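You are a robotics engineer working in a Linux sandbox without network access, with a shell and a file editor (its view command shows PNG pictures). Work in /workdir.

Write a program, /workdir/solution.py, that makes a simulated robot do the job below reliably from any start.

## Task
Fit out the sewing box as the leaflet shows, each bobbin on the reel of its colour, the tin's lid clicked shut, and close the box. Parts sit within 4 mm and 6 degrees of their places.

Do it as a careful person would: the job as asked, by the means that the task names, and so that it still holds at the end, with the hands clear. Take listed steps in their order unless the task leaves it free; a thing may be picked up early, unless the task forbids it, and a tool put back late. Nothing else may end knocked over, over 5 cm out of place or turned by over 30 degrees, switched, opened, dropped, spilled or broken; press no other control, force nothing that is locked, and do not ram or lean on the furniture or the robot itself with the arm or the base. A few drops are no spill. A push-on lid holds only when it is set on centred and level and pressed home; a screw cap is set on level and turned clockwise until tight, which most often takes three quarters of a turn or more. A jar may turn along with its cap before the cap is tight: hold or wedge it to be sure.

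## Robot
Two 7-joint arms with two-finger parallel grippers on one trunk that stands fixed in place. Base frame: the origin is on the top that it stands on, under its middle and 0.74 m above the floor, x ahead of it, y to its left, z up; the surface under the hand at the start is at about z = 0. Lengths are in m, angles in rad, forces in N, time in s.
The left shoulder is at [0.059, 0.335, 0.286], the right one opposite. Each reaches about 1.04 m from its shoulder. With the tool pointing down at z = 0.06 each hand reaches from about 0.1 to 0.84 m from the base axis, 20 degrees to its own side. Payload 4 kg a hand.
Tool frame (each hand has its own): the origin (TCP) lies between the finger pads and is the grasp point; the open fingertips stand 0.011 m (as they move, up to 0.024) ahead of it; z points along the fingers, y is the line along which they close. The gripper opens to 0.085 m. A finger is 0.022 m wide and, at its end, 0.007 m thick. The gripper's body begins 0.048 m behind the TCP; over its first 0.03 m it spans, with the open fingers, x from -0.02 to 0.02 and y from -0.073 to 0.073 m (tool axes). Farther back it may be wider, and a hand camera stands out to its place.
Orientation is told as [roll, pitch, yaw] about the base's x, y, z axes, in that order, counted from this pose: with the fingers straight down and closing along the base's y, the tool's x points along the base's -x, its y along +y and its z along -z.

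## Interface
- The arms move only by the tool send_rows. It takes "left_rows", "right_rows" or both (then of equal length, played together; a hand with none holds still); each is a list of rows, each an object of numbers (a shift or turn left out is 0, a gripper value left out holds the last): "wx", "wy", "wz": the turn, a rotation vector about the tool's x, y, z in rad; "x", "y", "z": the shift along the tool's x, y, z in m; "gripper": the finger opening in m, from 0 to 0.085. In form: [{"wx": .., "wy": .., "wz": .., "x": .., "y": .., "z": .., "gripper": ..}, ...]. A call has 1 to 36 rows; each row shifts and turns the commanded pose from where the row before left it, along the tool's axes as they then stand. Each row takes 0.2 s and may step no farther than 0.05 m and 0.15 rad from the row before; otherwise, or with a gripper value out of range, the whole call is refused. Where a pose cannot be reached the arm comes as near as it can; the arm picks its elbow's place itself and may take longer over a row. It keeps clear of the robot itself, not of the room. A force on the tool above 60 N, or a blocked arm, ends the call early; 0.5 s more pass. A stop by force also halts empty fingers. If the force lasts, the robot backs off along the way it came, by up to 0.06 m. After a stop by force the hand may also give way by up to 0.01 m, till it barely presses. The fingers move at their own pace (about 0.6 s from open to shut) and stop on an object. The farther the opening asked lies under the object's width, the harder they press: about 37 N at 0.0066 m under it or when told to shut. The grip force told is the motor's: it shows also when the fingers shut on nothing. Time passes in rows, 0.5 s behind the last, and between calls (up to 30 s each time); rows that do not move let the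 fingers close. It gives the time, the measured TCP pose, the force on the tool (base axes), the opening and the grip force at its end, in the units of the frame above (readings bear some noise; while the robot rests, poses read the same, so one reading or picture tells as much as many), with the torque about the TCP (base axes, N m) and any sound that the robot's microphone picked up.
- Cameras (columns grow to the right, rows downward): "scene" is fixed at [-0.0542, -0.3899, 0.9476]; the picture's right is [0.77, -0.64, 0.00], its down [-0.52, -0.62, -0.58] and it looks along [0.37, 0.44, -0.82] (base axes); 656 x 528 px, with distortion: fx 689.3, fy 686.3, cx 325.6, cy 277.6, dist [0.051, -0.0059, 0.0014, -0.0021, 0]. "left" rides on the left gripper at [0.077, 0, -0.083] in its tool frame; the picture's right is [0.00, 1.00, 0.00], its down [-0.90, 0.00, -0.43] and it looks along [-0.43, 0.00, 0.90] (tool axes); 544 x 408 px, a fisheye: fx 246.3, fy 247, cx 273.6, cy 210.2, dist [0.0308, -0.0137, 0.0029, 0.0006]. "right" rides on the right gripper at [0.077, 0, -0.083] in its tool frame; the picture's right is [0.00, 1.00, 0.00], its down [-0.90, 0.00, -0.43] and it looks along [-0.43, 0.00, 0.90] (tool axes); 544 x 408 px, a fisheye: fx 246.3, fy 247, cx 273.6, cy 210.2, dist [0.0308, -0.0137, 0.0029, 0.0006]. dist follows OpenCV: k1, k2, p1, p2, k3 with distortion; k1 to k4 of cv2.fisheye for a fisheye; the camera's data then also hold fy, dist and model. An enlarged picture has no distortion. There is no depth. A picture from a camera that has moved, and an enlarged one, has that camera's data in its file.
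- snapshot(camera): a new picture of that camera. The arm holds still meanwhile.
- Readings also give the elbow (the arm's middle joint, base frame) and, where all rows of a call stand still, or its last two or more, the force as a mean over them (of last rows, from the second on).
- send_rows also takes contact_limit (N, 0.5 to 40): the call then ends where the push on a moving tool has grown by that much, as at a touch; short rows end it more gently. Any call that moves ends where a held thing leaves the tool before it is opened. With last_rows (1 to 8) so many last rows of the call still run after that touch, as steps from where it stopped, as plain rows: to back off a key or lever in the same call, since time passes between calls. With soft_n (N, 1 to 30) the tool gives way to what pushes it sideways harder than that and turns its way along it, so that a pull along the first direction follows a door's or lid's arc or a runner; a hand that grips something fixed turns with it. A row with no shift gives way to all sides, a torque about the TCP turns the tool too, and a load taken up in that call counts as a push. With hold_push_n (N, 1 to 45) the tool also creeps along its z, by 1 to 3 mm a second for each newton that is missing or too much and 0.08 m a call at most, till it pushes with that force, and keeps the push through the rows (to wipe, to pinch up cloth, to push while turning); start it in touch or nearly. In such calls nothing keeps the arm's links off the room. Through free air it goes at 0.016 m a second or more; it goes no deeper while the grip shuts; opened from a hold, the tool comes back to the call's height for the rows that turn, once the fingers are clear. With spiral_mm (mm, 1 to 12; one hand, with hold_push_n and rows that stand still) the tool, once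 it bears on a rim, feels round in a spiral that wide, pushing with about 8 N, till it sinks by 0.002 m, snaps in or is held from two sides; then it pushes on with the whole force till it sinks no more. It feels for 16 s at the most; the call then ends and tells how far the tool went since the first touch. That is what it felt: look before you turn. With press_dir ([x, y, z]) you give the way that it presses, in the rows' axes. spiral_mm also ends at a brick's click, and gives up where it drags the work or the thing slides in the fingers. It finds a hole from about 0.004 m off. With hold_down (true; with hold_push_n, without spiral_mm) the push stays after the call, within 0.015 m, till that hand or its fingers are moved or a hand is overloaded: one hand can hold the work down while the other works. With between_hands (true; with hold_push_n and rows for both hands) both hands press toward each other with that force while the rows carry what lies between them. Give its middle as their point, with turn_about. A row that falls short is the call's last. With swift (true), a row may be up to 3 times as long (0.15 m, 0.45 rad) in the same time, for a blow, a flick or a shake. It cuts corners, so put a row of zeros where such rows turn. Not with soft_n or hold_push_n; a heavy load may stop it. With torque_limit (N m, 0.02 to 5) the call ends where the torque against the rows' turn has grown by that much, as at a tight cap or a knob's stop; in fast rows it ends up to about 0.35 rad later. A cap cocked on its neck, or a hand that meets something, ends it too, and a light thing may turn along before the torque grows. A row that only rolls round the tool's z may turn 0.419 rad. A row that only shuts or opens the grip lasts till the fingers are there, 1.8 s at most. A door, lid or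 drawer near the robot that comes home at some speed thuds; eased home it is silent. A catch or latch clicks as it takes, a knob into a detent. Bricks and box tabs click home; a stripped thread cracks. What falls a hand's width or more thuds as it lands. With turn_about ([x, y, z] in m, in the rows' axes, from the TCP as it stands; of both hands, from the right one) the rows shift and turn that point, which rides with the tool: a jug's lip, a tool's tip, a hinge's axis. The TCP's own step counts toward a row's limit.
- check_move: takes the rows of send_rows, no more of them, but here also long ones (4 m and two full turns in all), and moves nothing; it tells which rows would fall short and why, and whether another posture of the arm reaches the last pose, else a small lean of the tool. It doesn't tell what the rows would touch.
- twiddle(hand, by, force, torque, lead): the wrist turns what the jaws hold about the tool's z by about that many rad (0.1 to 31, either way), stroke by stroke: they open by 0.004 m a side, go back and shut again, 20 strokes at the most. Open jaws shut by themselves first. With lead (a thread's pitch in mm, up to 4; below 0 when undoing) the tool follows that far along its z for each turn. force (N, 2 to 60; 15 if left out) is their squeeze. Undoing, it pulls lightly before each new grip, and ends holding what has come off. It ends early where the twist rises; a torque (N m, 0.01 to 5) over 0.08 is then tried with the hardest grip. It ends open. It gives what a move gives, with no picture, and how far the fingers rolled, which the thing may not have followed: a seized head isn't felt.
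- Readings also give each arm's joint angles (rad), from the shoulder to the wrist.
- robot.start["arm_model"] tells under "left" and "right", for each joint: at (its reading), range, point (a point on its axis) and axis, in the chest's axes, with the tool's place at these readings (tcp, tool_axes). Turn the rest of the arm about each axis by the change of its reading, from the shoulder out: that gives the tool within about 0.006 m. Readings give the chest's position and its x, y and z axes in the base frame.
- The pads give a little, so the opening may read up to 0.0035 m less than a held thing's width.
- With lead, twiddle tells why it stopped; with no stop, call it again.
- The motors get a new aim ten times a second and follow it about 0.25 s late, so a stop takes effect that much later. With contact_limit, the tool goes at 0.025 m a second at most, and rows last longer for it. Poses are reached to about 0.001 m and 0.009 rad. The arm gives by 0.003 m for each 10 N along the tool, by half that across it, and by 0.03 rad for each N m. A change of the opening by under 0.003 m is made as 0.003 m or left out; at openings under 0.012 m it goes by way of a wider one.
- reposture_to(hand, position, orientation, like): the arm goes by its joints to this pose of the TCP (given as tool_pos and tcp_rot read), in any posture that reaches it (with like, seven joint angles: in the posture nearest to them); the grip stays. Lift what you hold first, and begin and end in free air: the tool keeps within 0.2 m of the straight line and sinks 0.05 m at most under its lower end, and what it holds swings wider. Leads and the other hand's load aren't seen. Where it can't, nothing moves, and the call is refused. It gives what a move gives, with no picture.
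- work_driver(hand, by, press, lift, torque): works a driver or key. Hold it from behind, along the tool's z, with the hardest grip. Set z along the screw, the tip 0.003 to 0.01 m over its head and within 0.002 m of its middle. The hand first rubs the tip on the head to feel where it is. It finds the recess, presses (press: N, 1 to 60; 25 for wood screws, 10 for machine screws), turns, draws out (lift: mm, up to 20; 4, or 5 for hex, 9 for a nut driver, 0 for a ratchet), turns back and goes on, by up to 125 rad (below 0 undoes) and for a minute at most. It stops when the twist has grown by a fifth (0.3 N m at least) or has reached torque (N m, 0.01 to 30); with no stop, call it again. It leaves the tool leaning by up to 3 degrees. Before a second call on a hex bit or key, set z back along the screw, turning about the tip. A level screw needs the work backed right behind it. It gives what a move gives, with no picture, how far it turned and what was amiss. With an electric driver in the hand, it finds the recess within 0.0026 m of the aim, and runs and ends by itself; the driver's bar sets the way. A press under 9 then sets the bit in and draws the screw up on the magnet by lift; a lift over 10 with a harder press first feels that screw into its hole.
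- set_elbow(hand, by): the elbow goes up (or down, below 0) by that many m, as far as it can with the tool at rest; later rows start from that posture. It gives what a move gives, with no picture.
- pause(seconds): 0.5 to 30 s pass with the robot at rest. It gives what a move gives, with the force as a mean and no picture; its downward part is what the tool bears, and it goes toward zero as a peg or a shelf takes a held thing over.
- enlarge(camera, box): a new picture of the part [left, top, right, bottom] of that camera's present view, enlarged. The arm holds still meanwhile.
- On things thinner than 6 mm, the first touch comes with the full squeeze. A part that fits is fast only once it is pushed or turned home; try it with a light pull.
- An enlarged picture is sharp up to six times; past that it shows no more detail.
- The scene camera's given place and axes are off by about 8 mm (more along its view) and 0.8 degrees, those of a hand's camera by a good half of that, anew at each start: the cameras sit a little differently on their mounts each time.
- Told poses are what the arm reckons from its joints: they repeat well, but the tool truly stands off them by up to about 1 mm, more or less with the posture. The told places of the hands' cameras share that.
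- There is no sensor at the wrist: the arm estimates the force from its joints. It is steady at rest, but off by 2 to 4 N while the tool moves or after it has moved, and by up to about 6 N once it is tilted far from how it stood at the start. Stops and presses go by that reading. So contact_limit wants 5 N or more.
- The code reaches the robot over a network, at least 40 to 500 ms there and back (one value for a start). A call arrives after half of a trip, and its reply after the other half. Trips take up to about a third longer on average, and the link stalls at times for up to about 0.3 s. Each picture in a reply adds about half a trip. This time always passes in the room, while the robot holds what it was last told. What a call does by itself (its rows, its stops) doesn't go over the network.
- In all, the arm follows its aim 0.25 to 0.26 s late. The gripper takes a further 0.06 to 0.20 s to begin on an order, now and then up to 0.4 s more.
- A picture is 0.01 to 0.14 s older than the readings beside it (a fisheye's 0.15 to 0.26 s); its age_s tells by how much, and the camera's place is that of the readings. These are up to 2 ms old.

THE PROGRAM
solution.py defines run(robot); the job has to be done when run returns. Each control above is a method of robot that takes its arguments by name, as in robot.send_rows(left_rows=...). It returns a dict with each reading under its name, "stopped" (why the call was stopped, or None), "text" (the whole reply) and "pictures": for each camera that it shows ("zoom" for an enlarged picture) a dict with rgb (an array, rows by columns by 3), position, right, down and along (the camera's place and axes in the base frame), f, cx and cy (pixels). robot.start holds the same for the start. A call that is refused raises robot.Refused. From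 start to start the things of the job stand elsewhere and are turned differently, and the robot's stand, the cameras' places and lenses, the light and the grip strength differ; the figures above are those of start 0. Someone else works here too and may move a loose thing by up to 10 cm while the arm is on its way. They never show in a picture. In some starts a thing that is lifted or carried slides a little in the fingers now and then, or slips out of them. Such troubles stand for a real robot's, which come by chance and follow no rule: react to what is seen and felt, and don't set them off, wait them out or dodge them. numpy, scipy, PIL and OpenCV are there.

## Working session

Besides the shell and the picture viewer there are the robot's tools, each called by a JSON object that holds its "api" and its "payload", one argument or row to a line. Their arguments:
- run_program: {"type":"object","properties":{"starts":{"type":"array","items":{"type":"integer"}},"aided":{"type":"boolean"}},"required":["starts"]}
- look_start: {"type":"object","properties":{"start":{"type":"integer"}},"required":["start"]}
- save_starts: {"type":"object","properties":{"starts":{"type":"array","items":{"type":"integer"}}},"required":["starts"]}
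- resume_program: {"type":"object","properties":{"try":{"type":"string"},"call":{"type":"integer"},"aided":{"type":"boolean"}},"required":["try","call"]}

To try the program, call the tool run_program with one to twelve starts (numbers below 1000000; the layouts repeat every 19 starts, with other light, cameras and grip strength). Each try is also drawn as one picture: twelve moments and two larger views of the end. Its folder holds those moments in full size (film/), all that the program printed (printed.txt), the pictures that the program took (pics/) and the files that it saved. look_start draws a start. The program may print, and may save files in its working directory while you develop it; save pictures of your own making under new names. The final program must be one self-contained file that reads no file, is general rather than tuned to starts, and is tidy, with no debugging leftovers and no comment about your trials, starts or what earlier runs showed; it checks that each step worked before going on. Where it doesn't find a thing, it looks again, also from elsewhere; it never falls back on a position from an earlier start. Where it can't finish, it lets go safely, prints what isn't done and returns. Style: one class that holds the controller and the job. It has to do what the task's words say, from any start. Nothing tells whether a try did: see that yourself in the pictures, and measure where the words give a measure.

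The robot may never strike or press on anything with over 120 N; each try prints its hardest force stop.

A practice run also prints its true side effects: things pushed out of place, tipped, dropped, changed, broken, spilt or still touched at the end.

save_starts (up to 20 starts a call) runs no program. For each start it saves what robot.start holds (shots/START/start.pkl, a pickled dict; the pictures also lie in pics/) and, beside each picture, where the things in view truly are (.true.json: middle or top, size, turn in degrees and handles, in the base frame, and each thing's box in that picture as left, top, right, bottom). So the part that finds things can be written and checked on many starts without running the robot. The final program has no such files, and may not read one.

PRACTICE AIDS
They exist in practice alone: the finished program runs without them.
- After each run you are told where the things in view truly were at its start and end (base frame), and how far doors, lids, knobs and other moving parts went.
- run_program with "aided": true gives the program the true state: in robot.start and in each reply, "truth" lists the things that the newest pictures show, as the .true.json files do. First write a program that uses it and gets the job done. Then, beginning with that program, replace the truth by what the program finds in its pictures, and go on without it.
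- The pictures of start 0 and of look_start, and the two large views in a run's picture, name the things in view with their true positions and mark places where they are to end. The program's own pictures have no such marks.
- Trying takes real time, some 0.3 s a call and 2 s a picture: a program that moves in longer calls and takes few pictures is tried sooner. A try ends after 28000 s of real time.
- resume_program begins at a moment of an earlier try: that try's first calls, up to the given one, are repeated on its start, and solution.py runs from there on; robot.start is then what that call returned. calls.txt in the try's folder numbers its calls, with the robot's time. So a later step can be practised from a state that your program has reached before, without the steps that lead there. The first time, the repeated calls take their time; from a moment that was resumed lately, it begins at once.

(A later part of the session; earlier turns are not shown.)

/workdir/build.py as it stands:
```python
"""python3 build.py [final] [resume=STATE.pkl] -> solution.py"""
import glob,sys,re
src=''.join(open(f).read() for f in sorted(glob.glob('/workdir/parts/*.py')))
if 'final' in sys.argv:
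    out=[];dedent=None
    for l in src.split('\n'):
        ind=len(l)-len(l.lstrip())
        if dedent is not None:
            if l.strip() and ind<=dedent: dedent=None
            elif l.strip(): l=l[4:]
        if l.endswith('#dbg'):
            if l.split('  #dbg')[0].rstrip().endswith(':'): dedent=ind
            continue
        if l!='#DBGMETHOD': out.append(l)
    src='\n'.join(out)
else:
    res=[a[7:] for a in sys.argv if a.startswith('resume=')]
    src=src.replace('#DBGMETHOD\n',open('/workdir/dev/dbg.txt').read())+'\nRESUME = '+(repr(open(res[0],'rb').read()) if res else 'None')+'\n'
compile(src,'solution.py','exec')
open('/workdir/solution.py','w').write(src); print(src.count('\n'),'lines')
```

```bash
cd /workdir; cat runs/025_start37/log.txt | cut -c1-200 | head -90
```

```text
=== box lid t=1114.8 real=0
  check right ok
   [1120.4] r 24  [ 0.2689  0.2593  0.1275  0.007   0.     -3.6632] F [4.3, -0.6, -1.7] w 0.0852 J [ 1.3  0.9  0.1 -0.1]  head pan, tilt: [0.468, 1.087]
  fit#1 box [ 0.7  0.8 -2.1  0.   0.   1. ] [0.64] at [272.3 202.6  -1.7] -88.72
  fit#2 pincushion [ 0.6 -1.6  0.   0.   0.  -0. ] [0.42] at [233.4 282.6   6.6] -88.72
  check right ok
   [1129.3] r 35  [0.1921 0.2597 0.1296 0.002  0.004  0.522 ] F [0.7, 0.1, -1.4] w 0.0852 J [ 1.   1.  -0.8  0.7]  head pan, tilt: [0.468, 1.087]
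  fit#3 box [-0.2 -0.1  1.8  0.   0.  -3. ] [0.71] at [272.1 202.4   0.1] -88.9
  fit#4 pincushion [-1.  1.  0.  0.  0.  0.] [0.44] at [232.4 283.6   8.4] -88.9
  centre pincushion [[-0.4, -0.1], [-1.4, 0.9]]
  check right ok
   [1137.9] r 36  [ 0.2605  0.0932  0.1295 -0.007  -0.002  -3.9302] F [1.1, 0.5, -0.4] w 0.0852 J [ 1.3  0.6  0.2 -0.2]  head pan, tilt: [0.468, 1.087]
   [1139.1] r 3  [ 0.2651  0.0829  0.13    0.     -0.004  -4.1902] F [2.1, 1.3, -1.9] w 0.0852 J [ 1.3  0.6  0.3 -0.2]  head pan, tilt: [0.468, 1.087]
  fit#5 box [-0.3 -0.2 -0.4  0.   0.   3.1] [0.79] at [271.8 202.2  -0.4] -88.72
  fit#6 tin lid [-1.5  0.2  0.   0.   0.   0. ] [0.44] at [240.1 122.6  30.2] -88.72
  check right ok
   [1145.6] r 26  [ 0.219   0.1617  0.1296  0.001  -0.005  -1.049 ] F [0.7, -0.1, -2.0] w 0.0852 J [ 1.   0.7 -0.5  0.4]  head pan, tilt: [0.468, 1.087]
  fit#7 box [ 0.3  0.7  0.3  0.   0.  -1.6] [0.68] at [272.1 202.9  -0.1] -88.81
  fit#8 tin lid [ 0.6 -0.7  0.   0.   0.   0. ] [0.53] at [240.8 122.6  30.5] -88.81
  centre button tin [[3.1, 2.3], [3.7, 1.5]]
  plan tin lid right [ 0.241  0.123  0.054  0.     0.    -0.765] [ 0.241  0.123  0.054  0.     0.    -0.765] 2.82
  routes 1 1
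  check right ok
  check right ok
   [1148.1] r 4  [ 0.2405  0.1232  0.1332 -0.002   0.002  -0.764 ] F [-0.3, 2.6, -0.3] w 0.0632 J [ 0.8  0.7 -0.6  0.5]  head pan, tilt: [0.468, 1.087]
  fit#9 box [-0.2  0.5 -1.3  0.   0.   0.2] [0.68] at [271.9 203.3  -1.4] -88.8
   [1149.7] r 3  [ 0.2407  0.1231  0.1068 -0.004   0.002  -0.766 ] F [1.9, 0.5, 1.5] w 0.0632 J [ 0.8  0.7 -0.6  0.5]  head pan, tilt: [0.468, 1.087]
   [1152.8] r 12 {'contac': 7} [ 0.2403  0.123   0.0513 -0.004   0.002  -0.766 ] F [0.8, 0.0, 0.0] w 0.0632 J [ 0.9  0.8 -0.5  0.5]  head pan, tilt: [0.468, 1.087]
   [1154.5] r 2  [ 0.2407  0.1232  0.0517  0.004  -0.002  -0.764 ] F [1.0, -0.4, -1.8] w 0.0508 J [ 0.9  0.8 -0.5  0.5]  head pan, tilt: [0.468, 1.087]
   [1157.3] r 11  [ 0.2371  0.1216  0.0522  0.004  -0.002  -0.764 ] F [-0.4, -0.4, -1.0] w 0.0508 J [ 0.9  0.8 -0.5  0.5]  head pan, tilt: [0.468, 1.087]
   [1158.5] r 2  [ 0.2371  0.1216  0.0521  0.004  -0.002  -0.764 ] F [-0.5, -0.4, -0.6] w 0.0588 J [ 0.9  0.8 -0.5  0.5]  head pan, tilt: [0.468, 1.087]
   [1160.5] r 7  [ 0.2367  0.1215  0.1317  0.004  -0.002  -0.764 ] F [2.7, -0.1, -2.2] w 0.0588 J [ 0.8  0.7 -0.6  0.5]  head pan, tilt: [0.468, 1.087]
  check right ok
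   [1166.9] r 28  [ 0.2626  0.0837  0.1294  0.002  -0.003  -4.1922] F [0.4, 0.9, -0.3] w 0.0848 J [ 1.3  0.6  0.3 -0.2]  head pan, tilt: [0.468, 1.087]
  fit#10 box [-0.1 -1.   1.   0.   0.   1.6] [0.78] at [271.8 202.3  -0.4] -88.71
  fit#11 tin lid [0.3 1.6 0.  0.  0.  0. ] [0.48] at [237.2 122.2  30.2] -88.71
  check right ok
   [1173.4] r 26  [ 0.2183  0.1629  0.129  -0.005  -0.004  -1.051 ] F [0.5, 0.9, -0.3] w 0.0848 J [ 0.9  0.7 -0.5  0.4]  head pan, tilt: [0.468, 1.087]
  fit#12 box [ 0.1  0.7  0.1  0.   0.  -1.7] [0.69] at [271.9 203.1  -0.3] -88.81
  fit#13 tin lid [ 0.9 -1.1  0.   0.   0.   0. ] [0.55] at [238.1 121.9  30.3] -88.81
  centre button tin [[0.3, 1.6], [1.2, 0.5]]
  check right ok
   [1180.0] r 26  [ 0.3014  0.1513  0.1687  0.      0.     -4.1922] F [-0.4, 1.7, -0.7] w 0.0848 J [ 1.3  0.7  0.3 -0.2]  head pan, tilt: [0.468, 1.087]
  fit#14 box [-0.1 -1.3 -0.5  0.   0.   0.1] [0.76] at [271.8 201.8  -0.8] -88.8
  check right ok
   [1186.2] r 26  [ 0.2423  0.2551  0.1692  0.     -0.002  -1.052 ] F [2.5, -0.7, -3.2] w 0.0848 J [ 1.1  0.9 -0.5  0.4]  head pan, tilt: [0.468, 1.087]
  fit#15 box [ 0.7  0.3  0.6  0.   0.  -2.4] [0.74] at [272.5 202.1  -0.2] -88.94
  fit#16 long divider [-0.7  1.4  0.   0.   0.   2.9] [0.68 0.7 ] at [279.8 202.7   8.1] -88.93
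  fit#17 left short divider [-0.7  0.1  0.   0.   0.  14.4] [0.71 0.81] at [241.1 241.3   8.1] -178.69
  fit#18 right short divider [-0.4 -0.2  0.   0.   0.   1.4] [0.73 0.67] at [242.6 161.5   8.1] -178.83
  fit#19 peg rail [-0.6 -0.8  0.   0.   0.   4.7] [0.85 0.42] at [320.7 201.6   8.1] -89.1
  fit#20 red reel [ 0.5 -1.2  0.   0.   0.  -0. ] [0.37 0.62] at [321.3 291.3  14.5] -89.38
  fit#21 yellow reel [-1.7  0.3  0.   0.   0.  -0. ] [0.48 0.58] at [320.3 247.2  14.5] -89.38
  fit#22 green reel [-1.4  0.1  0.   0.   0.  -0. ] [0.68 0.59] at [320.2 202.4  14.5] -89.38
  fit#23 blue reel [-1.  -0.2  0.   0.   0.  -0. ] [0.61 0.53] at [321.1 157.2  14.5] -89.38
  fit#24 purple reel [-0.3 -0.8  0.   0.   0.  -0. ] [0.67 0.57] at [321.6 110.8  14.5] -89.38
  fit#25 red bobbin [-1.2 -1.1  0.   0.   0.  -0. ] [0.54 0.57] at [321.5 292.2  58.3] -89.38
  fit#26 yellow bobbin [-0.6 -1.1  0.   0.   0.  -0. ] [0.53 0.38] at [320.3 247.2  58.3] -89.38
  fit#27 green bobbin [-0.1 -1.2  0.   0.   0.   0. ] [0.51 0.49] at [321.5 202.3  58.3] -89.38
  fit#28 blue bobbin [-0.7 -1.4  0.   0.   0.  -0. ] [0.39 0.53] at [321.9 156.3  58.3] -89.38
  fit#29 purple bobbin [ 1. -1.  0.  0.  0. -0.] [0.47 0.48] at [322.3 111.9  58.3] -89.38
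  fit#30 needle case [ 0.4 -0.5  0.   0.   0.   0. ] [0.5  0.67] at [252.7 201.1   8.1] -88.94
  fit#31 thimble [-0.2 -0.6  0.   0.   0.  -0. ] [0.67 0.61] at [215.5 200.    8.1] -88.94
  fit#32 pincushion [-0.4  0.3  0.   0.   0.   0. ] [0.46 0.57] at [233.  283.1   8.1] -88.94
  fit#33 button tin [-0.6  0.3  0.   0.   0.   0. ] [0.84 0.71] at [237.4 121.8   8.1] -88.94
  fit#34 tin lid [-0.5  0.   0.   0.   0.  -0. ] [0.62 0.62] at [237.6 121.5  30.4] -88.94
  plan box lid left [0.156 0.551 0.102 0.    0.    1.726] [0.273 0.202 0.124 0.    0.    1.589] 1.51
  routes 1 4
  check right ok
   [1192.8] r 17  [ 0.4205 -0.2805  0.3792  0.003   0.     -0.799 ] F [-1.0, 0.8, -2.0] w 0.0848 J [-0.2  0.1 -0.4  0.1]  head pan, tilt: [0.468, 1.087]
   [1195.3] r 9  [ 0.2991 -0.55    0.3494 -0.002   0.     -1.297 ] F [-1.0, 2.5, -0.9] w 0.0848 J [-0.7  0.   0.   0. ]  head pan, tilt: [0.468, 1.087]
  check left ok
  check left ok
   [1198.0] l 8  [ 0.1556  0.5507  0.1822 -0.002   0.      1.724 ] F [1.5, -0.5, 0.4] w 0.0284 J [-1.2  0.   0.  -0. ]  head pan, tilt: [0.468, 1.087]
  fit#35 box lid [-0.   0.9  0.   0.   0.   0.1] [0.77] at [156.  551.6   0. ] -81.09
   [1199.5] l 3  [0.156  0.5509 0.1571 0.     0.     1.724 ] F [1.2, 0.5, 1.4] w 0.0284 J [-1.1  0.1  0.  -0. ]  head pan, tilt: [0.468, 1.087]
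   [1202.5] l 12 {'contac': 7} [0.1566 0.5521 0.1021 0.     0.     1.724 ] F [2.0, -0.2, 2.1] w 0.0284 J [-1.2  0.2  0.  -0. ]  head pan, tilt: [0.468, 1.087]
   [1203.7] l 2  [0.1565 0.5518 0.102  0.     0.     1.724 ] F [2.2, -0.5, 2.7] w 0.0156 J [-1.2  0.2  0.  -0. ]  head pan, tilt: [0.468, 1.087]
  fit#36 box lid [ 0.  -0.2  0.   0.   0.  -1.1] [0.73] at [156.6 551.6   0. ] -81.15
   [1205.8] l 8  [ 0.1564  0.5521  0.1917 -0.002  -0.002   1.724 ] F [1.3, 0.8, 0.6] w 0.0 J [-1.1  0.   0.  -0. ] STOP row 8 (left hand): the held thing left the tool head pan, tilt: [0.468, 1.087]
  TROUBLE the box lid has slipped out of the fingers 
   [1207.0] l 2  [ 0.1562  0.5518  0.1915 -0.002   0.      1.724 ] F [1.0, 0.4, 0.3] w 0.008 J [-1.1  0.   0.  -0. ]  head pan, tilt: [0.468, 1.087]
   [1209.0] l 7  [ 0.1566  0.5518  0.2718 -0.002   0.      1.724 ] F [2.1, 0.7, 1.1] w 0.008 J [-1.1 -0.1  0.   0. ]  head pan, tilt: [0.468, 1.087]
   [1210.4] l 4  [ 0.1567  0.5513  0.3802 -0.002   0.      1.724 ] F [-0.5, 0.7, 0.3] w 0.008 J [-1.1 -0.2  0.1  0. ]  head pan, tilt: [0.468, 1.087]
   [1214.1] l reposture  [0.4202 0.2795 0.3798 0.005  0.002  0.801 ] F [1.5, 1.1, 0.9] w 0.008 J [-0.   0.1 -0.2  0. ]  head pan, tilt: [0.468, 1.087]
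=== box lid t=1214.1 real=70
  check left ok
   [1218.1] l 16  [ 0.2176  0.5176  0.1982 -0.003   0.007   2.62  ] F [3.2, 0.2, 1.4] w 0.0852 J [-0.5 -0.   0.3 -0. ]  head pan, tilt: [0.468, 1.087]
  check left ok
   [1224.5] l 26  [ 0.0967  0.5874  0.1988  0.     -0.007   5.7612] F [2.8, 0.7, -0.8] w 0.0852 J [-0.8  0.   0.6 -0. ]  head pan, tilt: [0.468, 1.087]
```

```bash
cd /workdir; cat parts/7_job.py
```

```text
    # Looking round

    def overlook(self):
        """Pictures of the whole table from both hands' cameras, which stand otherwise from time to time."""
        views, turn = [], 0.25 * (self.overlooks % 3)
        self.overlooks += 1
        for hand, stations in STATIONS.items():
            for x, y, yaw in stations:
                self.travel(hand, (x, y, HIGH, 0, 0, yaw + SIDE[hand] * turn), 0.085)
                views += self.look_wide(hand)
        self.add_layers(views)
        self.dbg('survey', views)  #dbg
        return views

    def survey(self):
        """Calibrates the cameras and finds all that stands on the table."""
        self.gauge = []
        for hand in SIDE:
            self.stand_ready(hand)
        views = self.overlook()
        for guess in self.flat_candidates(self.box, views, [])[:1]:
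            self.box.pose = guess
            self.add_gauge(views)
        self.find_box(views)
        for view in self.gauge:
            view.box = self.box.pose
        for hand in reversed(SIDE):
            self.tune(hand)
        self.find_box(views)
        doubtful, lid = self.study(views), self.parts[-1]
        if lid.pose is not None:
            self.wall = max(self.wall, moved(lid.pose, lid.shape.surface)[:, 1].max() + 0.006)
        self.surveyed = True
        for thing in doubtful:
            if thing.pose is None or not self.examine(thing, thing.pose, views):
                self.seek(thing, views)

    def tune(self, hand):
        """Calibrates a hand's camera more closely, from low over the box."""
        views = []
        for twist in (-2.0, -0.7, 0.7, 2.0):
            pose = np.r_[self.box.pose[:2, 3], 0.13, 0, 0, 0]
            pose[5] = middle_yaw(hand, tool_at(pose)) + SIDE[hand] * twist
            pose[:2] += 0.05 * np.array([np.cos(pose[5]), np.sin(pose[5])])
            self.travel(hand, pose)
            views.append(self.look_at(hand, self.box))
        self.add_gauge(views)

    def face(self, spot, bearings, heights):
        """Takes a hand to where its camera looks at a spot along one of the bearings; returns the hand, if any."""
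        points, found, parked = self.obstacles(), [], {hand: self.parked(hand) for hand in SIDE}
        for height, slant, hand, bearing in product(heights, (0.35, 0.8), SIDE, bearings):
            tool = frame(*spot[:2], height, yaw=bearing) @ frame(-slant * height) @ DOWN
            pose = pose_of(tool, middle_yaw(hand, tool))
            if (effort := strain(hand, pose)) < 0.95:
                found.append((effort + 0.8 * parked[hand] + 15 * height + 2 * slant, hand, pose))
        clear = (option for option in sorted(found, key=lambda option: option[0]) if self.room(option[2], points) > 0.012)
        for _, hand, pose in islice(clear, 6):
            self.park(OTHER[hand])
            way = self.route(hand, self.pose(hand), pose, points)
            if way and self.reaches(hand, way):
                self.move(hand, way, opening=0.085)
                return hand
        return None

    def go_round(self, spot, heights, sides):
        """Faces a spot from up to so many sides, as far apart as can be, and each time yields the hand that does."""
        bearings, apart = np.arange(12) * np.pi / 6, np.full(12, np.pi)
        for _ in range(sides):
            for least in (5.5 / sides, 0.9, 0.4):
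                if hand := self.face(spot, bearings[apart > least], heights):
                    apart = np.minimum(apart, np.arccos(np.cos(bearings - self.pose(hand)[5])))
                    yield hand
                    break
            else:
                return

    def examine(self, thing, guess, overview):
        """Takes a close look at a thing's guessed pose, however it lies there; returns whether it is there."""
        form, middle = thing.shape, moved(guess, thing.shape.middle)
        thing.pose = guess
        heights = max(0.11, 0.06 + form.radius, 0.07 + middle[2]) + np.array([0, 0.05, 0.12])
        views = [self.look(hand, moved(guess, form.hull), 0.025) for hand in self.go_round(middle, heights, 3)]
        self.add_layers(views)
        if len(views) < 2:
            views += [view for view in overview if len(self.visible_edges(view, form, guess, self.known(thing))) > 20]
        self.dbg('survey', views)  #dbg
        thing.pose = self.best_pose(thing, views, middle) if len(views) > 1 else None
        if thing.pose is None:
            thing.absent.append(middle)
            return False
        if thing.notches:
            self.find_notches(thing, views)
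        self.settle(thing)
        self.unclutter(thing)
        return True

    def best_pose(self, thing, views, spot):
        """The pose near a spot in which a thing agrees best with close pictures; None if it isn't there."""
        form, others, fits = thing.shape, self.known(but=thing), []
        self.add_backdrop(views, thing)
        alike = [other for other in (self.box, *self.parts) if other.shape is form]
        clues = [self.clues(other, views, spot) for other in alike]
        cells = spot + 2 * MM * (np.indices((13, 13, 5)).reshape(3, -1).T - [6, 6, 2])
        for _, thing.pose in self.search(thing, views, cells)[:5]:
            support = self.fit(thing, views, LOOSE, 0.002)
            colours = {other.name: self.scores(other, clue, thing.pose[None])[1, 0] for other, clue in zip(alike, clues)}
            taken = any(other.shape is form and norm(moved(other.pose - thing.pose, form.middle)) < form.radius / 2
                        for other in others)
            shown = sum(len(self.visible_edges(view, form, thing.pose)) for view in views)
            if colours[thing.name] == max(colours.values()) and not taken:
                fits.append((support * colours[thing.name] ** 0.25 + 0.04 * (lean(thing.pose) < UPRIGHT), shown, thing.pose))
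            self.dbg('examined', thing.name, round(_, 2), round(support, 2), np.round(list(colours.values()), 2), round(support * colours[thing.name] ** 0.25, 2), shown, taken, np.round(moved(thing.pose, form.middle) * 1000), round(lean(thing.pose), 2))  #dbg
        return max([(0, None), *((merit * shown ** 0.3, pose) for merit, shown, pose in fits if merit > 0.28)],
                   key=lambda fit: fit[0])[1]

    @staticmethod
    def settle(thing):
        """Rounds off a found pose: upright or on the table where it nearly is, and a round thing's x level or up."""
        form, pose = thing.shape, thing.pose @ frame(*thing.shape.middle)
        if (form is REEL or form is BOBBIN) and lean(pose) > np.pi / 2:
            pose = pose @ frame(roll=np.pi)
        if not thing.plan:
            pose = pose @ frame(yaw=np.arctan2(pose[2, 1], pose[2, 0]))
        if lean(pose) < UPRIGHT:
            pose = frame(*pose[:3, 3], yaw=heading(pose))
        pose = pose @ frame(*-form.middle)
        thing.pose = grounded(form, pose) if moved(pose, form.hull)[:, 2].min() < 3.5 * MM else pose

    def seek(self, thing, views, spot=None):
        """Examines the likeliest places of a thing in these pictures, near a spot or anywhere, till it is found."""
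        cells = self.grid(4 * MM).reshape(-1, 3)
        if spot is not None:
            cells = cells[norm(cells[:, :2] - spot[:2], axis=1) < 0.24]
        cells = cells[cKDTree(self.sheets[:, :2]).query(cells[:, :2], distance_upper_bound=0.01)[0] > 0.008]
        self.add_backdrop(views, thing)
        cells = np.vstack([cells + [0, 0, z] for z in (0.006, 0.02, 0.04, 0.06)])
        for _ in range(3 if spot is not None else 5):
            score, guess = self.search(thing, views, cells)[0]
            self.dbg('guess', thing.name, round(score, 2), np.round(moved(guess, thing.shape.middle) * 1000), round(lean(guess), 2))  #dbg
            if score < 0.06:
                break
            if self.examine(thing, guess, views):
                return True
        return False

    def locate(self, thing):
        """Looks for a missing thing: round the spot where it was last, then twice over the whole table."""
        thing.absent = []
        if thing.last is not None:
            spot = moved(thing.last, thing.shape.middle)
            views = [view for hand in self.go_round(spot, (0.2, 0.27, HIGH), 4) for view in self.look_wide(hand)]
            self.add_layers(views)
            self.dbg('survey', views)  #dbg
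            if views and self.seek(thing, views, spot):
                return
        if not any(self.seek(thing, self.overlook()) for _ in range(2)):
            thing.rounds += 4
            raise RuntimeError(f"the {thing.name} is not to be seen")

    def lose(self, thing, how):
        """Notes that a thing has to be looked for; returns the error that tells so."""
        thing.last, thing.pose, thing.done = thing.pose, None, False
        return RuntimeError(f"the {thing.name} {how}")

    def track(self, thing, hand, spread=SLIDING, reach=0.004):
        """Looks at a thing and corrects its pose; returns the view."""
        before, view = thing.pose, self.look_at(hand, thing)
        if self.fit(thing, [view], spread, reach) < thing.faint:
            thing.pose = before
            raise self.lose(thing, "isn't where it was")
        self.take_along(thing, before)
        return view

    def take_along(self, thing, before):
        """Corrects the poses of all that sits in or on a thing that was at another pose before."""
        carried = [thing]
        for other in self.parts:
            if other.done and any(other.base is base for base in carried):
                other.pose = thing.pose @ inv(before) @ other.pose
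                carried.append(other)

    def find_notches(self, thing, views):
        """Flips a divider's frame so that its notches are where they show; returns by how much that is plain."""
        middle, others = frame(*thing.shape.middle), self.known(but=thing)
        poses = [thing.pose @ middle @ frame(roll=roll, yaw=yaw) @ inv(middle)
                 for roll in (0, np.pi)[:1 + (lean(thing.pose) > UPRIGHT)] for yaw in (0, np.pi)]
        supports = [np.nan_to_num(self.align(views, thing.notches, lambda _, view: inv(self.camera(view)) @ pose,
                                             [0], [4], others)[1]).sum() for pose in poses]
        self.dbg('notch', np.round(supports, 2))  #dbg
        thing.pose = poses[np.argmax(supports)]
        return np.ptp(supports)

    def tell_ends(self, thing):
        """Looks at a standing short divider from its sides till it is plain which end has the notch."""
        views = []
        for bearing in heading(thing.pose) + np.array([0, np.pi]):
            if hand := self.face(thing.pose[:3, 3], bearing + np.array([-0.2, 0, 0.2]), (0.12, 0.15)):
                views.append(self.track(thing, hand))
                if self.find_notches(thing, views) > 0.25:
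                    return

    # Handling

    def reach_for(self, hand, goal):
        """Brings the open fingers gently round a thing; returns whether they got there."""
        self.move(hand, [backed(goal, 0.055)], 0.02)
        return not self.feel(hand, goal, 0.005) or norm((self.pose(hand) - goal)[:3]) < 0.003

    def pick(self, thing, plan):
        """Grips a thing and lifts it, or takes it over from the other hand."""
        hand, giver = plan.hand, self.held
        thing.tried.append(plan.pick)
        self.travel(hand, backed(plan.pick, HOVER), plan.width + SPARE)
        thing.pose = thing.pose @ frame(yaw=plan.spin)
        view = self.track(thing, hand, LOOSE if giver else SLIDING)
        if giver:
            giver.grip = inv(self.tool(giver.hand)) @ thing.pose
        goal = pose_of(thing.pose @ plan.hold, plan.pick[5])
        if not self.reach_for(hand, goal):
            raise self.lose(thing, "is blocked by something")
        self.set_fingers(hand, 0)
        if not 0.75 * plan.width - 2 * MM < self.opening(hand) < plan.width + 3 * MM:
            raise self.lose(thing, "isn't between the fingers")
        if giver:
            self.release(giver.hand)
        tool = self.tool(hand)
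        thing.pose = frame(*-moved(inv(tool) @ thing.pose, thing.shape.middle)[1] * tool[:3, 1]) @ thing.pose
        if giver:
            self.fit(thing, [view, self.look_at(hand, thing)], LOOSE, 0.002)
        else:
            self.fit(thing, [self.look_at(hand, thing)], np.array(SLIDING) / 2, 0.002)
        self.held = Record(thing=thing, hand=hand, grip=inv(tool) @ thing.pose, width=plan.width,
                           opening=self.opening(hand), origin=not giver and Record(target=thing.pose, put=goal))
        self.move(hand, [self.aimed[hand] + step for step in plan.lift], 0.015)

    def check_grip(self):
        """Looks whether the held thing has slid, swung or spun between the pads."""
        held, thing = self.held, self.held.thing
        tool, view = self.tool(held.hand), self.look_at(held.hand, thing)
        pads, expected = tool @ frame(z=fingertip(held.opening) - 8 * MM), tool @ held.grip
        if len(self.visible_edges(view, thing.shape, expected, self.known(but=thing))) < 20:
            return

        def tried(pose, bonus=0.0):
            thing.pose = pose
            spread = (0.0003, 0.0002, 0.001, 0.002, 0.006, 0.003 * bool(thing.plan))
            return self.fit(thing, [view], spread, 0.001, pads) + bonus, thing.pose

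        slides = [frame(z=slide * MM) for slide in (-9, -6, -3, 3, 6, 10, 15)]
        angles = (-0.2, -0.1, -0.04, 0.04, 0.1, 0.2)
        swings = [pads @ frame(pitch=angle) @ inv(pads) for angle in angles]
        spins = [expected @ frame(yaw=angle) @ inv(expected) for angle in angles if thing.shape is RAIL]
        best = first = tried(expected, 0.05)
        for changes in (slides, swings, spins, slides):
            best = max([best, *(tried(change @ best[1]) for change in changes)], key=lambda fit: fit[0])
            if best is first and best[0] > 0.75:
                break
        self.dbg('grip', round(first[0] - 0.05, 2), round(best[0], 2), np.round((best[1] - expected)[:3, 3] * 1000, 1), np.round(Rotation.from_matrix((inv(expected) @ best[1])[:3, :3]).as_rotvec(), 3))  #dbg
        shift = norm(moved(best[1] - expected, thing.shape.hull), axis=1).max()
        if best[0] >= max(0.55, first[0] + 0.1 * (not thing.plan)) and shift > (2 if thing.plan else 3) * MM:
            held.grip = inv(tool) @ best[1]
            self.dbg('SLID')  #dbg
        thing.pose = tool @ held.grip

    def aim(self, thing, hand):
        """Looks where the thing's place now is, unless the thing hides it."""
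        if thing.shape is not LID:
            self.track(self.box, hand, STANDING)
            if thing.base.top:
                self.track(thing.base, hand, reach=0.002)
        return self.home(thing)

    @staticmethod
    def home(thing):
        return thing.base.pose @ thing.place

    def jiggle(self, hand, middle, size):
        """Circles round a pose, so that a held thing that rests on a rim finds its way in."""
        ring = [middle + size * np.r_[x, y, 0, 0, 0, 0] for x, y in ((1, 0), (0, 1), (-1, 0), (0, -1), (1, 0))]
< truncated lines 281-283 >
...ing, hand, goal):
        """Lowers the held thing to the goal, and jiggles it just past each height at which it may catch."""
        play = (2.3 if thing.plan else 1.2) * MM
        for height in (*(thing.catches - 2 * MM), 0):
            level = goal + height * UP
            for size in (play, play + 0.8 * MM, 0):
                self.feel(hand, level, 1.5 * MM, 9)
                short = self.pose(hand)[2] - level[2]
                self.dbg('lower', round(height * 1000), np.round((self.pose(hand) - level) * 1000, 1))  #dbg
                if short < 2.5 * MM:
                    break
                if not size:
                    return
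                self.jiggle(hand, level + (short - 2 * MM) * UP, size)
            if height:
                self.jiggle(hand, level, play)

    def rise(self, thing):
        """How high any point of a thing stands over where it belongs."""
        return moved(thing.pose - self.home(thing), thing.shape.hull)[:, 2].max()

    def is_home(self, thing, drop=0.0):
        """Whether a thing sits in its place, or at most this drop over it, turned any way that makes no difference."""
        offset = inv(self.home(thing)) @ thing.pose
        turn = abs(heading(offset)) if thing.plan else 0
        return (norm(offset[:2, 3]) < thing.slack and self.rise(thing) < drop + (3.5 if thing.plan else 4.5) * MM
                and lean(offset) < 0.1 and min(turn, np.pi - turn * thing.symmetric) < 0.1)

    def insert(self, thing, hand, yaw):
        """Takes the held thing to its place; where it sticks, lifts it out and aims anew."""
        entry = thing.catches[0]
        for offset in (0, 0, 0.8, -0.8, 1.5, -1.5):
            self.check_grip()
            goal = pose_of(self.aim(thing, hand) @ inv(self.held.grip), yaw)
            if thing.plan:
                self.move(hand, [goal + (entry + 0.012) * UP], 0.015)
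                goal = pose_of(self.aim(thing, hand) @ frame(0, offset * MM) @ inv(self.held.grip), yaw)
            self.move(hand, [goal + (entry + 0.006) * UP], 0.015)
            if thing.shape is TIN_LID:
                self.clicked = False
                self.feel(hand, goal - 3 * MM * UP, MM, 12)
            else:
                self.lower(thing, hand, goal)
            self.check_grip()
            self.dbg('rise', round(self.rise(thing) * 1000, 1), np.round((inv(self.home(thing)) @ thing.pose)[:2, 3] * 1000, 1))  #dbg
            if self.is_home(thing, 0 if thing.plan or thing.shape is TIN_LID else 2.5 * MM):
                return
            self.move(hand, [self.aimed[hand] + (entry + 0.02) * UP], 0.006)
        raise RuntimeError(f"the {thing.name} doesn't go home")

    def press_home(self, thing, hand):
        """Presses the middle of the tin's lid with shut fingers till it has clicked."""
        top = thing.pose @ frame(z=thing.shape.hull[:, 2].max() + fingertip(0))
        goal = np.r_[top[:3, 3], 0, 0, self.aimed[hand][5]]
        for force in (32, 42):
            self.move(hand, [goal + 0.05 * UP], 0.02, 0)
            self.move(hand, [goal + 0.008 * UP], 0.01)
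            self.feel(hand, goal - 3 * MM * UP, MM)
            self.push_down(hand, force)
            self.draw_back(hand)
            if self.clicked:
                return self.set_fingers(hand, 0.06)
        raise self.lose(thing, "hasn't clicked")

    def put(self, thing, plan):
        """Sets the held thing into its place and checks that it stays there."""
        hand = plan.hand
        thing.tried.append(plan.put)
        self.travel(hand, self.above(plan.put, self.home(thing)))
        self.insert(thing, hand, plan.put[5])
        self.release(hand)
        thing.pose = self.home(thing)
        if thing.shape is TIN_LID:
            self.press_home(thing, hand)
        support = self.fit(thing, [self.look_at(hand, thing)], SLIDING, 0.004)
        if thing.shape is TIN_LID and support > thing.faint:
            thing.base.pose = thing.pose @ inv(thing.place)
        self.dbg('placed', np.round((inv(self.home(thing)) @ thing.pose)[:3, 3] * 1000, 1))  #dbg
        if support < thing.faint or not self.is_home(thing):
            raise self.lose(thing, "doesn't sit in its place")
        thing.done = True

    def release(self, hand):
        width, self.held = self.held.width, None
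        self.set_fingers(hand, width + RELEASE)
        self.move(hand, [backed(self.aimed[hand], HOVER)], 0.015)

    def set_down(self, thing, plan):
        """Leaves the held thing somewhere for a while."""
        hand = self.held.hand
        self.travel(hand, self.above(plan.put, plan.target))
        self.check_grip()
        goal = pose_of(plan.target @ inv(self.held.grip), plan.put[5])
        self.move(hand, [goal + 0.03 * UP], 0.02)
        self.feel(hand, goal, 1.5 * MM)
        self.release(hand)
        thing.pose = plan.target
        self.settle(thing)
        if lean(plan.target) > UPRIGHT:
            self.lose(thing, "may have tipped")

    def hand_over(self, thing, plan):
        """Passes a divider that is held by its edges to the other hand, which fits it."""
        self.travel(plan.hand, plan.put)
        self.check_grip()
        plan = self.plan(thing, [self.home(thing)], hands=[OTHER[plan.hand]])
        if not plan:
            raise RuntimeError(f"the {thing.name} can't be passed on")
        self.pick(thing, plan)
        self.put(thing, plan)

    def drag(self, thing):
        """Sets shut fingertips on a thing that can't be gripped and draws it towards the open."""
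        points, cover = self.obstacles(thing), moved(thing.pose, thing.shape.surface)
        top = cover[(cover[:, 2] - 0.5 * norm((cover - moved(thing.pose, thing.shape.middle))[:, :2], axis=1)).argmax()]
        around, found = cKDTree(points[points[:, 2] > cover[:, 2].min() + 3 * MM, :2]), []
        for bearing in np.arange(12) * np.pi / 6:
            way = 0.05 * np.array([np.cos(bearing), np.sin(bearing), 0, 0, 0, 0])
            crowded = np.exp(-around.query(cover[::3, None, :2] + np.linspace(way[:2] / 5, way[:2], 5))[0] / 0.01).mean()
            for hand, yaw in product(SIDE, np.arange(12) * np.pi / 6):
                tool = frame(*top, yaw=yaw) @ frame(z=fingertip(0)) @ DOWN
                pose = pose_of(tool, middle_yaw(hand, tool))
                effort = max(strain(hand, pose + HOVER * UP), strain(hand, pose), strain(hand, pose + way))
                again = sum(norm(pose + way - other) < 0.03 for other in thing.tried)
                found += [(20 * crowded + effort ** 2 + again, hand, [pose + HOVER * UP, pose, pose + way])] * int(effort < 1)
        clear = (option for option in sorted(found, key=lambda option: option[0])
                 if all(self.room(pose, points, None, 0) > 2 * MM for pose in steps(option[2], 0.015, 1)))
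        for _, hand, (hover, start, end) in islice(clear, 1):
            thing.tried.append(end)
            self.travel(hand, hover, 0)
            self.move(hand, [start + 0.015 * UP], 0.02)
            self.feel(hand, start - 4 * MM * UP, 1.5 * MM, 5)
            self.send(hand, self.rows(hand, [self.aimed[hand] + end - start], 0.004, 1), hold_push_n=6)
        raise self.lose(thing, "lies where it can't be gripped")

    # Choosing the next move: a thing to pick, the plan for it, and what to do with it then

    def move_aside(self, thing):
        """A move that takes a thing to a free place and stands it up there, or turns it that way."""
        for slope in (0, 1.1, np.pi / 2):
            spots = slope < lean(thing.pose) + UPRIGHT and self.free_spots(thing, slope)
            if plan := spots and self.plan(thing, spots, makeshift=True):
                return thing, plan, self.set_down
        return None

    def move_on(self, thing):
        """A move that takes a thing to its place or a step towards it."""
        if plan := (thing.plan or lean(thing.pose) < UPRIGHT) and self.plan(thing, [self.home(thing)]):
            return thing, plan, self.put
        if not thing.notches:
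            return self.move_aside(thing)
        for hand in sorted(SIDE, key=lambda hand: -SIDE[hand] * thing.pose[1, 3]):
            if plan := self.plan(thing, self.meetings(thing, hand), True, [hand]):
                return thing, plan, self.hand_over
        return None

    def move_neighbour(self, thing):
        """A move that takes away a part that keeps the hands from a thing."""
        for hand in SIDE:
            self.park(hand)
        cover, thinned = cKDTree(moved(thing.pose, thing.shape.surface)), copy(self)
        gaps = [(cover.query(other.pose[:3, 3])[0] - other.width / 2, other)
                for other in self.known(but=thing) if other.top and not other.done]
        for gap, other in sorted(gaps, key=lambda pair: pair[0])[:4]:
            thinned.parts = [kept for kept in thinned.parts if kept is not other]
            if gap < 0.08 and thinned.move_on(thing):
                return self.move_aside(other)
        return None

    # The job

    def inspect(self):
        """Looks the box over from two sides and checks that all parts still sit in it."""
        fitted, views = [thing for thing in self.parts if thing.done], []
        for hand in self.go_round(self.box.pose[:3, 3], (0.17,), 2):
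            views.append(self.track(self.box, hand, STANDING))
        for thing in fitted if views else ():
            pose = thing.pose
            support = self.fit(thing, views, SLIDING, 0.002)
            thing.pose = pose
            if support < thing.faint:
                raise self.lose(thing, "doesn't sit in its place any more")

    def centre(self, thing, handle):
        """Measures from two sides how far a thing that stands free in the box is off, and slides it back.

        The handle is the thing itself or its lid.
        """
        for _ in range(4):
            offsets, local = [], thing.place if handle is thing else thing.place @ handle.place
            for hand in self.go_round(thing.pose[:3, 3], (0.13, 0.16), 2):
                self.track(self.box, hand, STANDING)
                self.track(handle, hand, reach=0.005)
                offsets.append((handle.pose - self.box.pose @ local)[:2, 3])
            offset = np.r_[np.mean(offsets, 0) if offsets else (0, 0), 0, 0, 0, 0]
            thing.pose, handle.pose = (frame(*offset) @ self.box.pose @ place for place in (thing.place, local))
            self.dbg('centre', thing.name, np.round(np.array(offsets) * 1000, 1).tolist())  #dbg
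            plan = norm(offset) > 1.8 * MM and self.plan(handle, [handle.pose])
            if not plan:
                return
            self.slide(handle, plan, -offset)

    def slide(self, thing, plan, shift):
        """Grips a thing in the box, shifts it by a few millimetres and lets go."""
        hand = plan.hand
        self.travel(hand, backed(plan.pick, HOVER), plan.width + SPARE)
        self.track(self.box, hand, STANDING)
        goal = pose_of(thing.pose @ frame(yaw=plan.spin) @ plan.hold, plan.pick[5])
        if self.reach_for(hand, goal):
            self.set_fingers(hand, 0)
            self.move(hand, [goal + 2 * MM * UP, goal + shift + 2 * MM * UP, goal + shift], MM)
            self.set_fingers(hand, plan.width + RELEASE)
            thing.pose = frame(*shift) @ thing.pose
        self.draw_back(hand)

    def find_box_again(self):
        """Looks for the box; all that it holds has moved with it."""
        rear = self.box.last[:3, 0]
        fitted = [thing for thing in self.parts if thing.done]
        for thing in fitted:
            thing.pose = None
        self.locate(self.box)
        self.box.pose = self.box.pose @ frame(yaw=np.pi * (self.box.pose[:3, 0] @ rear < 0))
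        for thing in fitted:
            thing.pose = self.home(thing)

    def fit_in(self, thing):
        """Does the next step towards having a thing in its place."""
        self.dbg('part', thing.name)  #dbg
        for hand in filter(self.twisted, SIDE):
            self.park(hand)
        if self.box.pose is None:
            self.find_box_again()
        for other in self.parts:
            if other.pose is None and (other is thing or other.last is not None and thing.rounds < 4):
                self.locate(other)
        if self.is_home(thing) and (self.clicked or thing.shape is not TIN_LID):
            thing.pose, thing.done = self.home(thing), True
            return
        if thing.shape is LID and thing.rounds < 3:
            cushion, tin, tin_lid = self.parts[-4:-1]
            self.centre(cushion, cushion)
            self.centre(tin, tin_lid)
        if thing.rounds in ((1, 2, 6) if thing.shape is LID else (3, 7)):
            self.inspect()
        if not thing.symmetric and lean(thing.pose) < UPRIGHT:
            self.tell_ends(thing)
        if move := self.move_on(thing) or self.move_neighbour(thing):
            thing, plan, then = move
            self.pick(thing, plan)
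            then(thing, plan)
        else:
            self.drag(thing)

    def withdraw(self, hand):
        self.set_fingers(hand, self.opening(hand) + RELEASE)
        self.draw_back(hand)
        self.stand_ready(hand)

    def recover(self):
        """Draws the hands clear. What one holds is put back, or failing that lowered where it is."""
        for hand in SIDE:
            if not self.parked(hand) and not self.load(hand):
                self.withdraw(hand)
        held = self.held
        if held and held.origin:
            origin, held.origin = held.origin, None
            self.set_down(held.thing, origin)
        elif held:
            self.feel(held.hand, self.aimed[held.hand] - moved(held.thing.pose, held.thing.shape.hull)[:, 2].min() * UP, 0.003)
            self.held = None
            self.lose(held.thing, "has been let go")
            self.withdraw(held.hand)

    def attempt(self, step, *things):
        """Does a step; after a trouble, says what it was and clears up."""
        for action in (lambda: step(*things), self.recover, self.recover, self.recover):
            try:
                return action()
            except Exception as trouble:
                print(f"At {self.state['time']:.0f} s: {trouble}")
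                self.dbg('TROUBLE', trouble, '' if type(trouble) is RuntimeError else __import__('traceback').format_exc())  #dbg

    def run(self):
        self.dbg('resume')  #dbg
        while waiting := [thing for thing in self.parts if not thing.done]:
            waiting[0].rounds += 1
            if waiting[0].rounds > ROUNDS:
                break
            if self.surveyed:
                self.attempt(self.fit_in, waiting[0])
            else:
                self.attempt(self.survey)
        for hand in SIDE:
            self.attempt(self.park, hand)
        print("Not in place: " + ", ".join(thing.name for thing in waiting) if waiting else "The job is done.")
        self.dbg('part', 'end')  #dbg
#DBGMETHOD


def run(robot):
    SewingBox(robot).run()
```

```bash
cd /workdir; tail -n +91 runs/025_start37/log.txt | grep -v -E '^\s+(check|\[|routes)' | cut -c1-170 | head -70
```

```text
  survey0 8 views
  guess box lid 0.11 [158. 554.  51.] 0.0
  survey1 3 views
  examined box lid 0.22 0.65 [0.28] 0.48 1280 False [158. 555.  51.] 0.01
  examined box lid 0.22 0.66 [0.27] 0.47 1280 False [158. 555.  51.] 0.01
  examined box lid 0.04 0.34 [0.11] 0.2 587 False [151. 554.  51.] 3.05
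  examined box lid 0.04 0.38 [0.12] 0.22 589 False [150. 551.  52.] 3.01
  examined box lid 0.03 0.21 [0.26] 0.15 1298 False [168. 576.  55.] 0.01
  fit#37 box [-1.  -1.4 -0.1  0.   0.   2.3] [0.76] at [271.5 200.7  -0.4] -88.81
  fit#38 pincushion [1.3 0.3 0.  0.  0.  0. ] [0.49] at [233.5 281.6   7.9] -88.81
  fit#39 box [ 0.5  0.1 -0.1  0.   0.   1.2] [0.79] at [272.  200.9  -0.4] -88.74
  fit#40 pincushion [-0.3  0.7  0.   0.   0.  -0. ] [0.46] at [233.5 282.4   7.9] -88.74
  centre pincushion [[0.3, 0.7], [0.0, 1.4]]
  fit#41 box [-0.6  0.6  0.7  0.   0.  -0.3] [0.76] at [271.4 201.5   0.3] -88.76
  fit#42 tin lid [-0.3  0.6  0.   0.   0.   0. ] [0.39] at [236.9 121.4  30.9] -88.76
  fit#43 box [ 0.1 -0.3 -0.4  0.   0.  -1.9] [0.82] at [271.5 201.2  -0.1] -88.87
  fit#44 tin lid [-0.1 -0.6  0.   0.   0.   0. ] [0.56] at [236.7 120.5  30.5] -88.87
  centre button tin [[0.4, 1.6], [0.4, 1.0]]
  fit#45 box [-0.3  0.1 -0.4  0.   0.   1.4] [0.84] at [271.2 201.3  -0.5] -88.79
  fit#46 box [ 0.  -0.6  0.5  0.   0.  -2.8] [0.84] at [271.2 200.7   0. ] -88.95
  fit#47 long divider [-0.3  1.3  0.   0.   0.   3.6] [0.83 0.89] at [278.8 201.2   8.3] -88.9
  fit#48 left short divider [-0.6  0.5  0.   0.   0.  13.3] [0.89 0.88] at [239.9 240.3   8.3] -178.75
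  fit#49 right short divider [-0.   0.5  0.   0.   0.  -0.4] [0.79 0.8 ] at [241.6 160.9   8.3] -178.94
  fit#50 peg rail [ 0.3 -0.   0.   0.   0.  -0.1] [0.84 0.89] at [320.2 201.    8.3] -89.39
  fit#51 red reel [-0.3 -0.8  0.   0.   0.  -0. ] [0.54 0.67] at [319.1 290.3  14.7] -89.38
  fit#52 yellow reel [-0.3  1.4  0.   0.   0.   0. ] [0.65 0.62] at [320.4 246.9  14.7] -89.38
  fit#53 green reel [-0.1  0.2  0.   0.   0.   0. ] [0.61 0.62] at [320.2 201.1  14.7] -89.38
  fit#54 blue reel [0.4 0.6 0.  0.  0.  0. ] [0.7  0.57] at [321.1 156.6  14.7] -89.38
  fit#55 purple reel [ 1.1  0.3  0.   0.   0.  -0. ] [0.75 0.41] at [321.7 110.5  14.7] -89.38
  fit#56 red bobbin [-2.2 -0.6  0.   0.   0.  -0. ] [0.62 0.68] at [319.1 291.3  58.5] -89.38
  fit#57 yellow bobbin [-0.1 -1.8  0.   0.   0.  -0. ] [0.52 0.7 ] at [319.5 245.1  58.5] -89.38
  fit#58 green bobbin [-0.2 -1.6  0.   0.   0.  -0. ] [0.51 0.7 ] at [320.1 200.4  58.5] -89.38
  fit#59 blue bobbin [-0.3 -0.4  0.   0.   0.   0. ] [0.63 0.45] at [321.  155.9  58.5] -89.38
  fit#60 purple bobbin [ 2.2  0.5  0.   0.   0.  -0. ] [0.78 0.29] at [322.2 111.9  58.5] -89.38
  fit#61 needle case [ 0.6 -0.1  0.   0.   0.   0. ] [0.62 0.8 ] at [251.5 200.    8.3] -88.95
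  fit#62 thimble [ 0.2 -0.1  0.   0.   0.  -0. ] [0.69 0.8 ] at [214.5 199.    8.3] -88.95
  fit#63 pincushion [ 0.4 -0.1  0.   0.   0.   0. ] [0.49 0.69] at [233.6 281.9   8.3] -88.95
  fit#64 button tin [ 0.3  0.2  0.   0.   0.  -0. ] [ nan 0.88] at [236.7 120.5   8.3] -88.95
  fit#65 tin lid [0.5 0.7 0.  0.  0.  0. ] [0.61 0.67] at [236.9 121.   30.6] -88.95
  plan box lid left [0.158 0.555 0.102 0.    0.    4.907] [0.271 0.201 0.124 0.    0.    4.731] 1.35
  fit#66 box lid [ 0.7 -1.   0.   0.   0.  -0.9] [0.77] at [158.6 553.7   0. ] -78.92
  fit#67 box lid [-0.1 -0.   0.   0.   0.   0.7] [0.74] at [159.1 553.7   0. ] -78.88
  fit#68 box lid [ 0.3  0.2  0.  -3.5  3.6 -0.9] [0.74] at [270.4 200.2 105.3] -89.14
  grip 0.74 0.79 [ 0.4  0.6 -0. ] [ 0.004 -0.004  0.001]
  lower 12 [ 0.   0.4  0.3  5.   3.  -2.2]
  lower 8 [ 0.6 -0.1  0.5 -4.  -2.  -2.2]
  lower 0 [-0.1 -0.   0.1  2.  -0.  -1.2]
  fit#69 box lid [ 0.4  0.   0.1  0.1  1.3 -1.4] [0.73] at [271.3 201.1  22. ] -88.94
  grip 0.73 0.78 [ 0.   0.5 -0.1] [0.001 0.    0.001]
  rise 0.3 [ 0.1 -0. ]
  fit#70 box lid [ 0.2 -0.1  0.   0.   0.  -1.4] [0.75] at [271.4 200.6  22. ] -89.03
  placed [ 0.2 -0.1  0. ]
=== end t=1347.2 real=196
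```

```bash
cd /workdir; python3 build.py; wc -l solution.py; grep -c resume solution.py; awk 'length>120' solution.py | grep -v dbg | wc -l
```

```text
1893 lines
1893 solution.py
2
22
```

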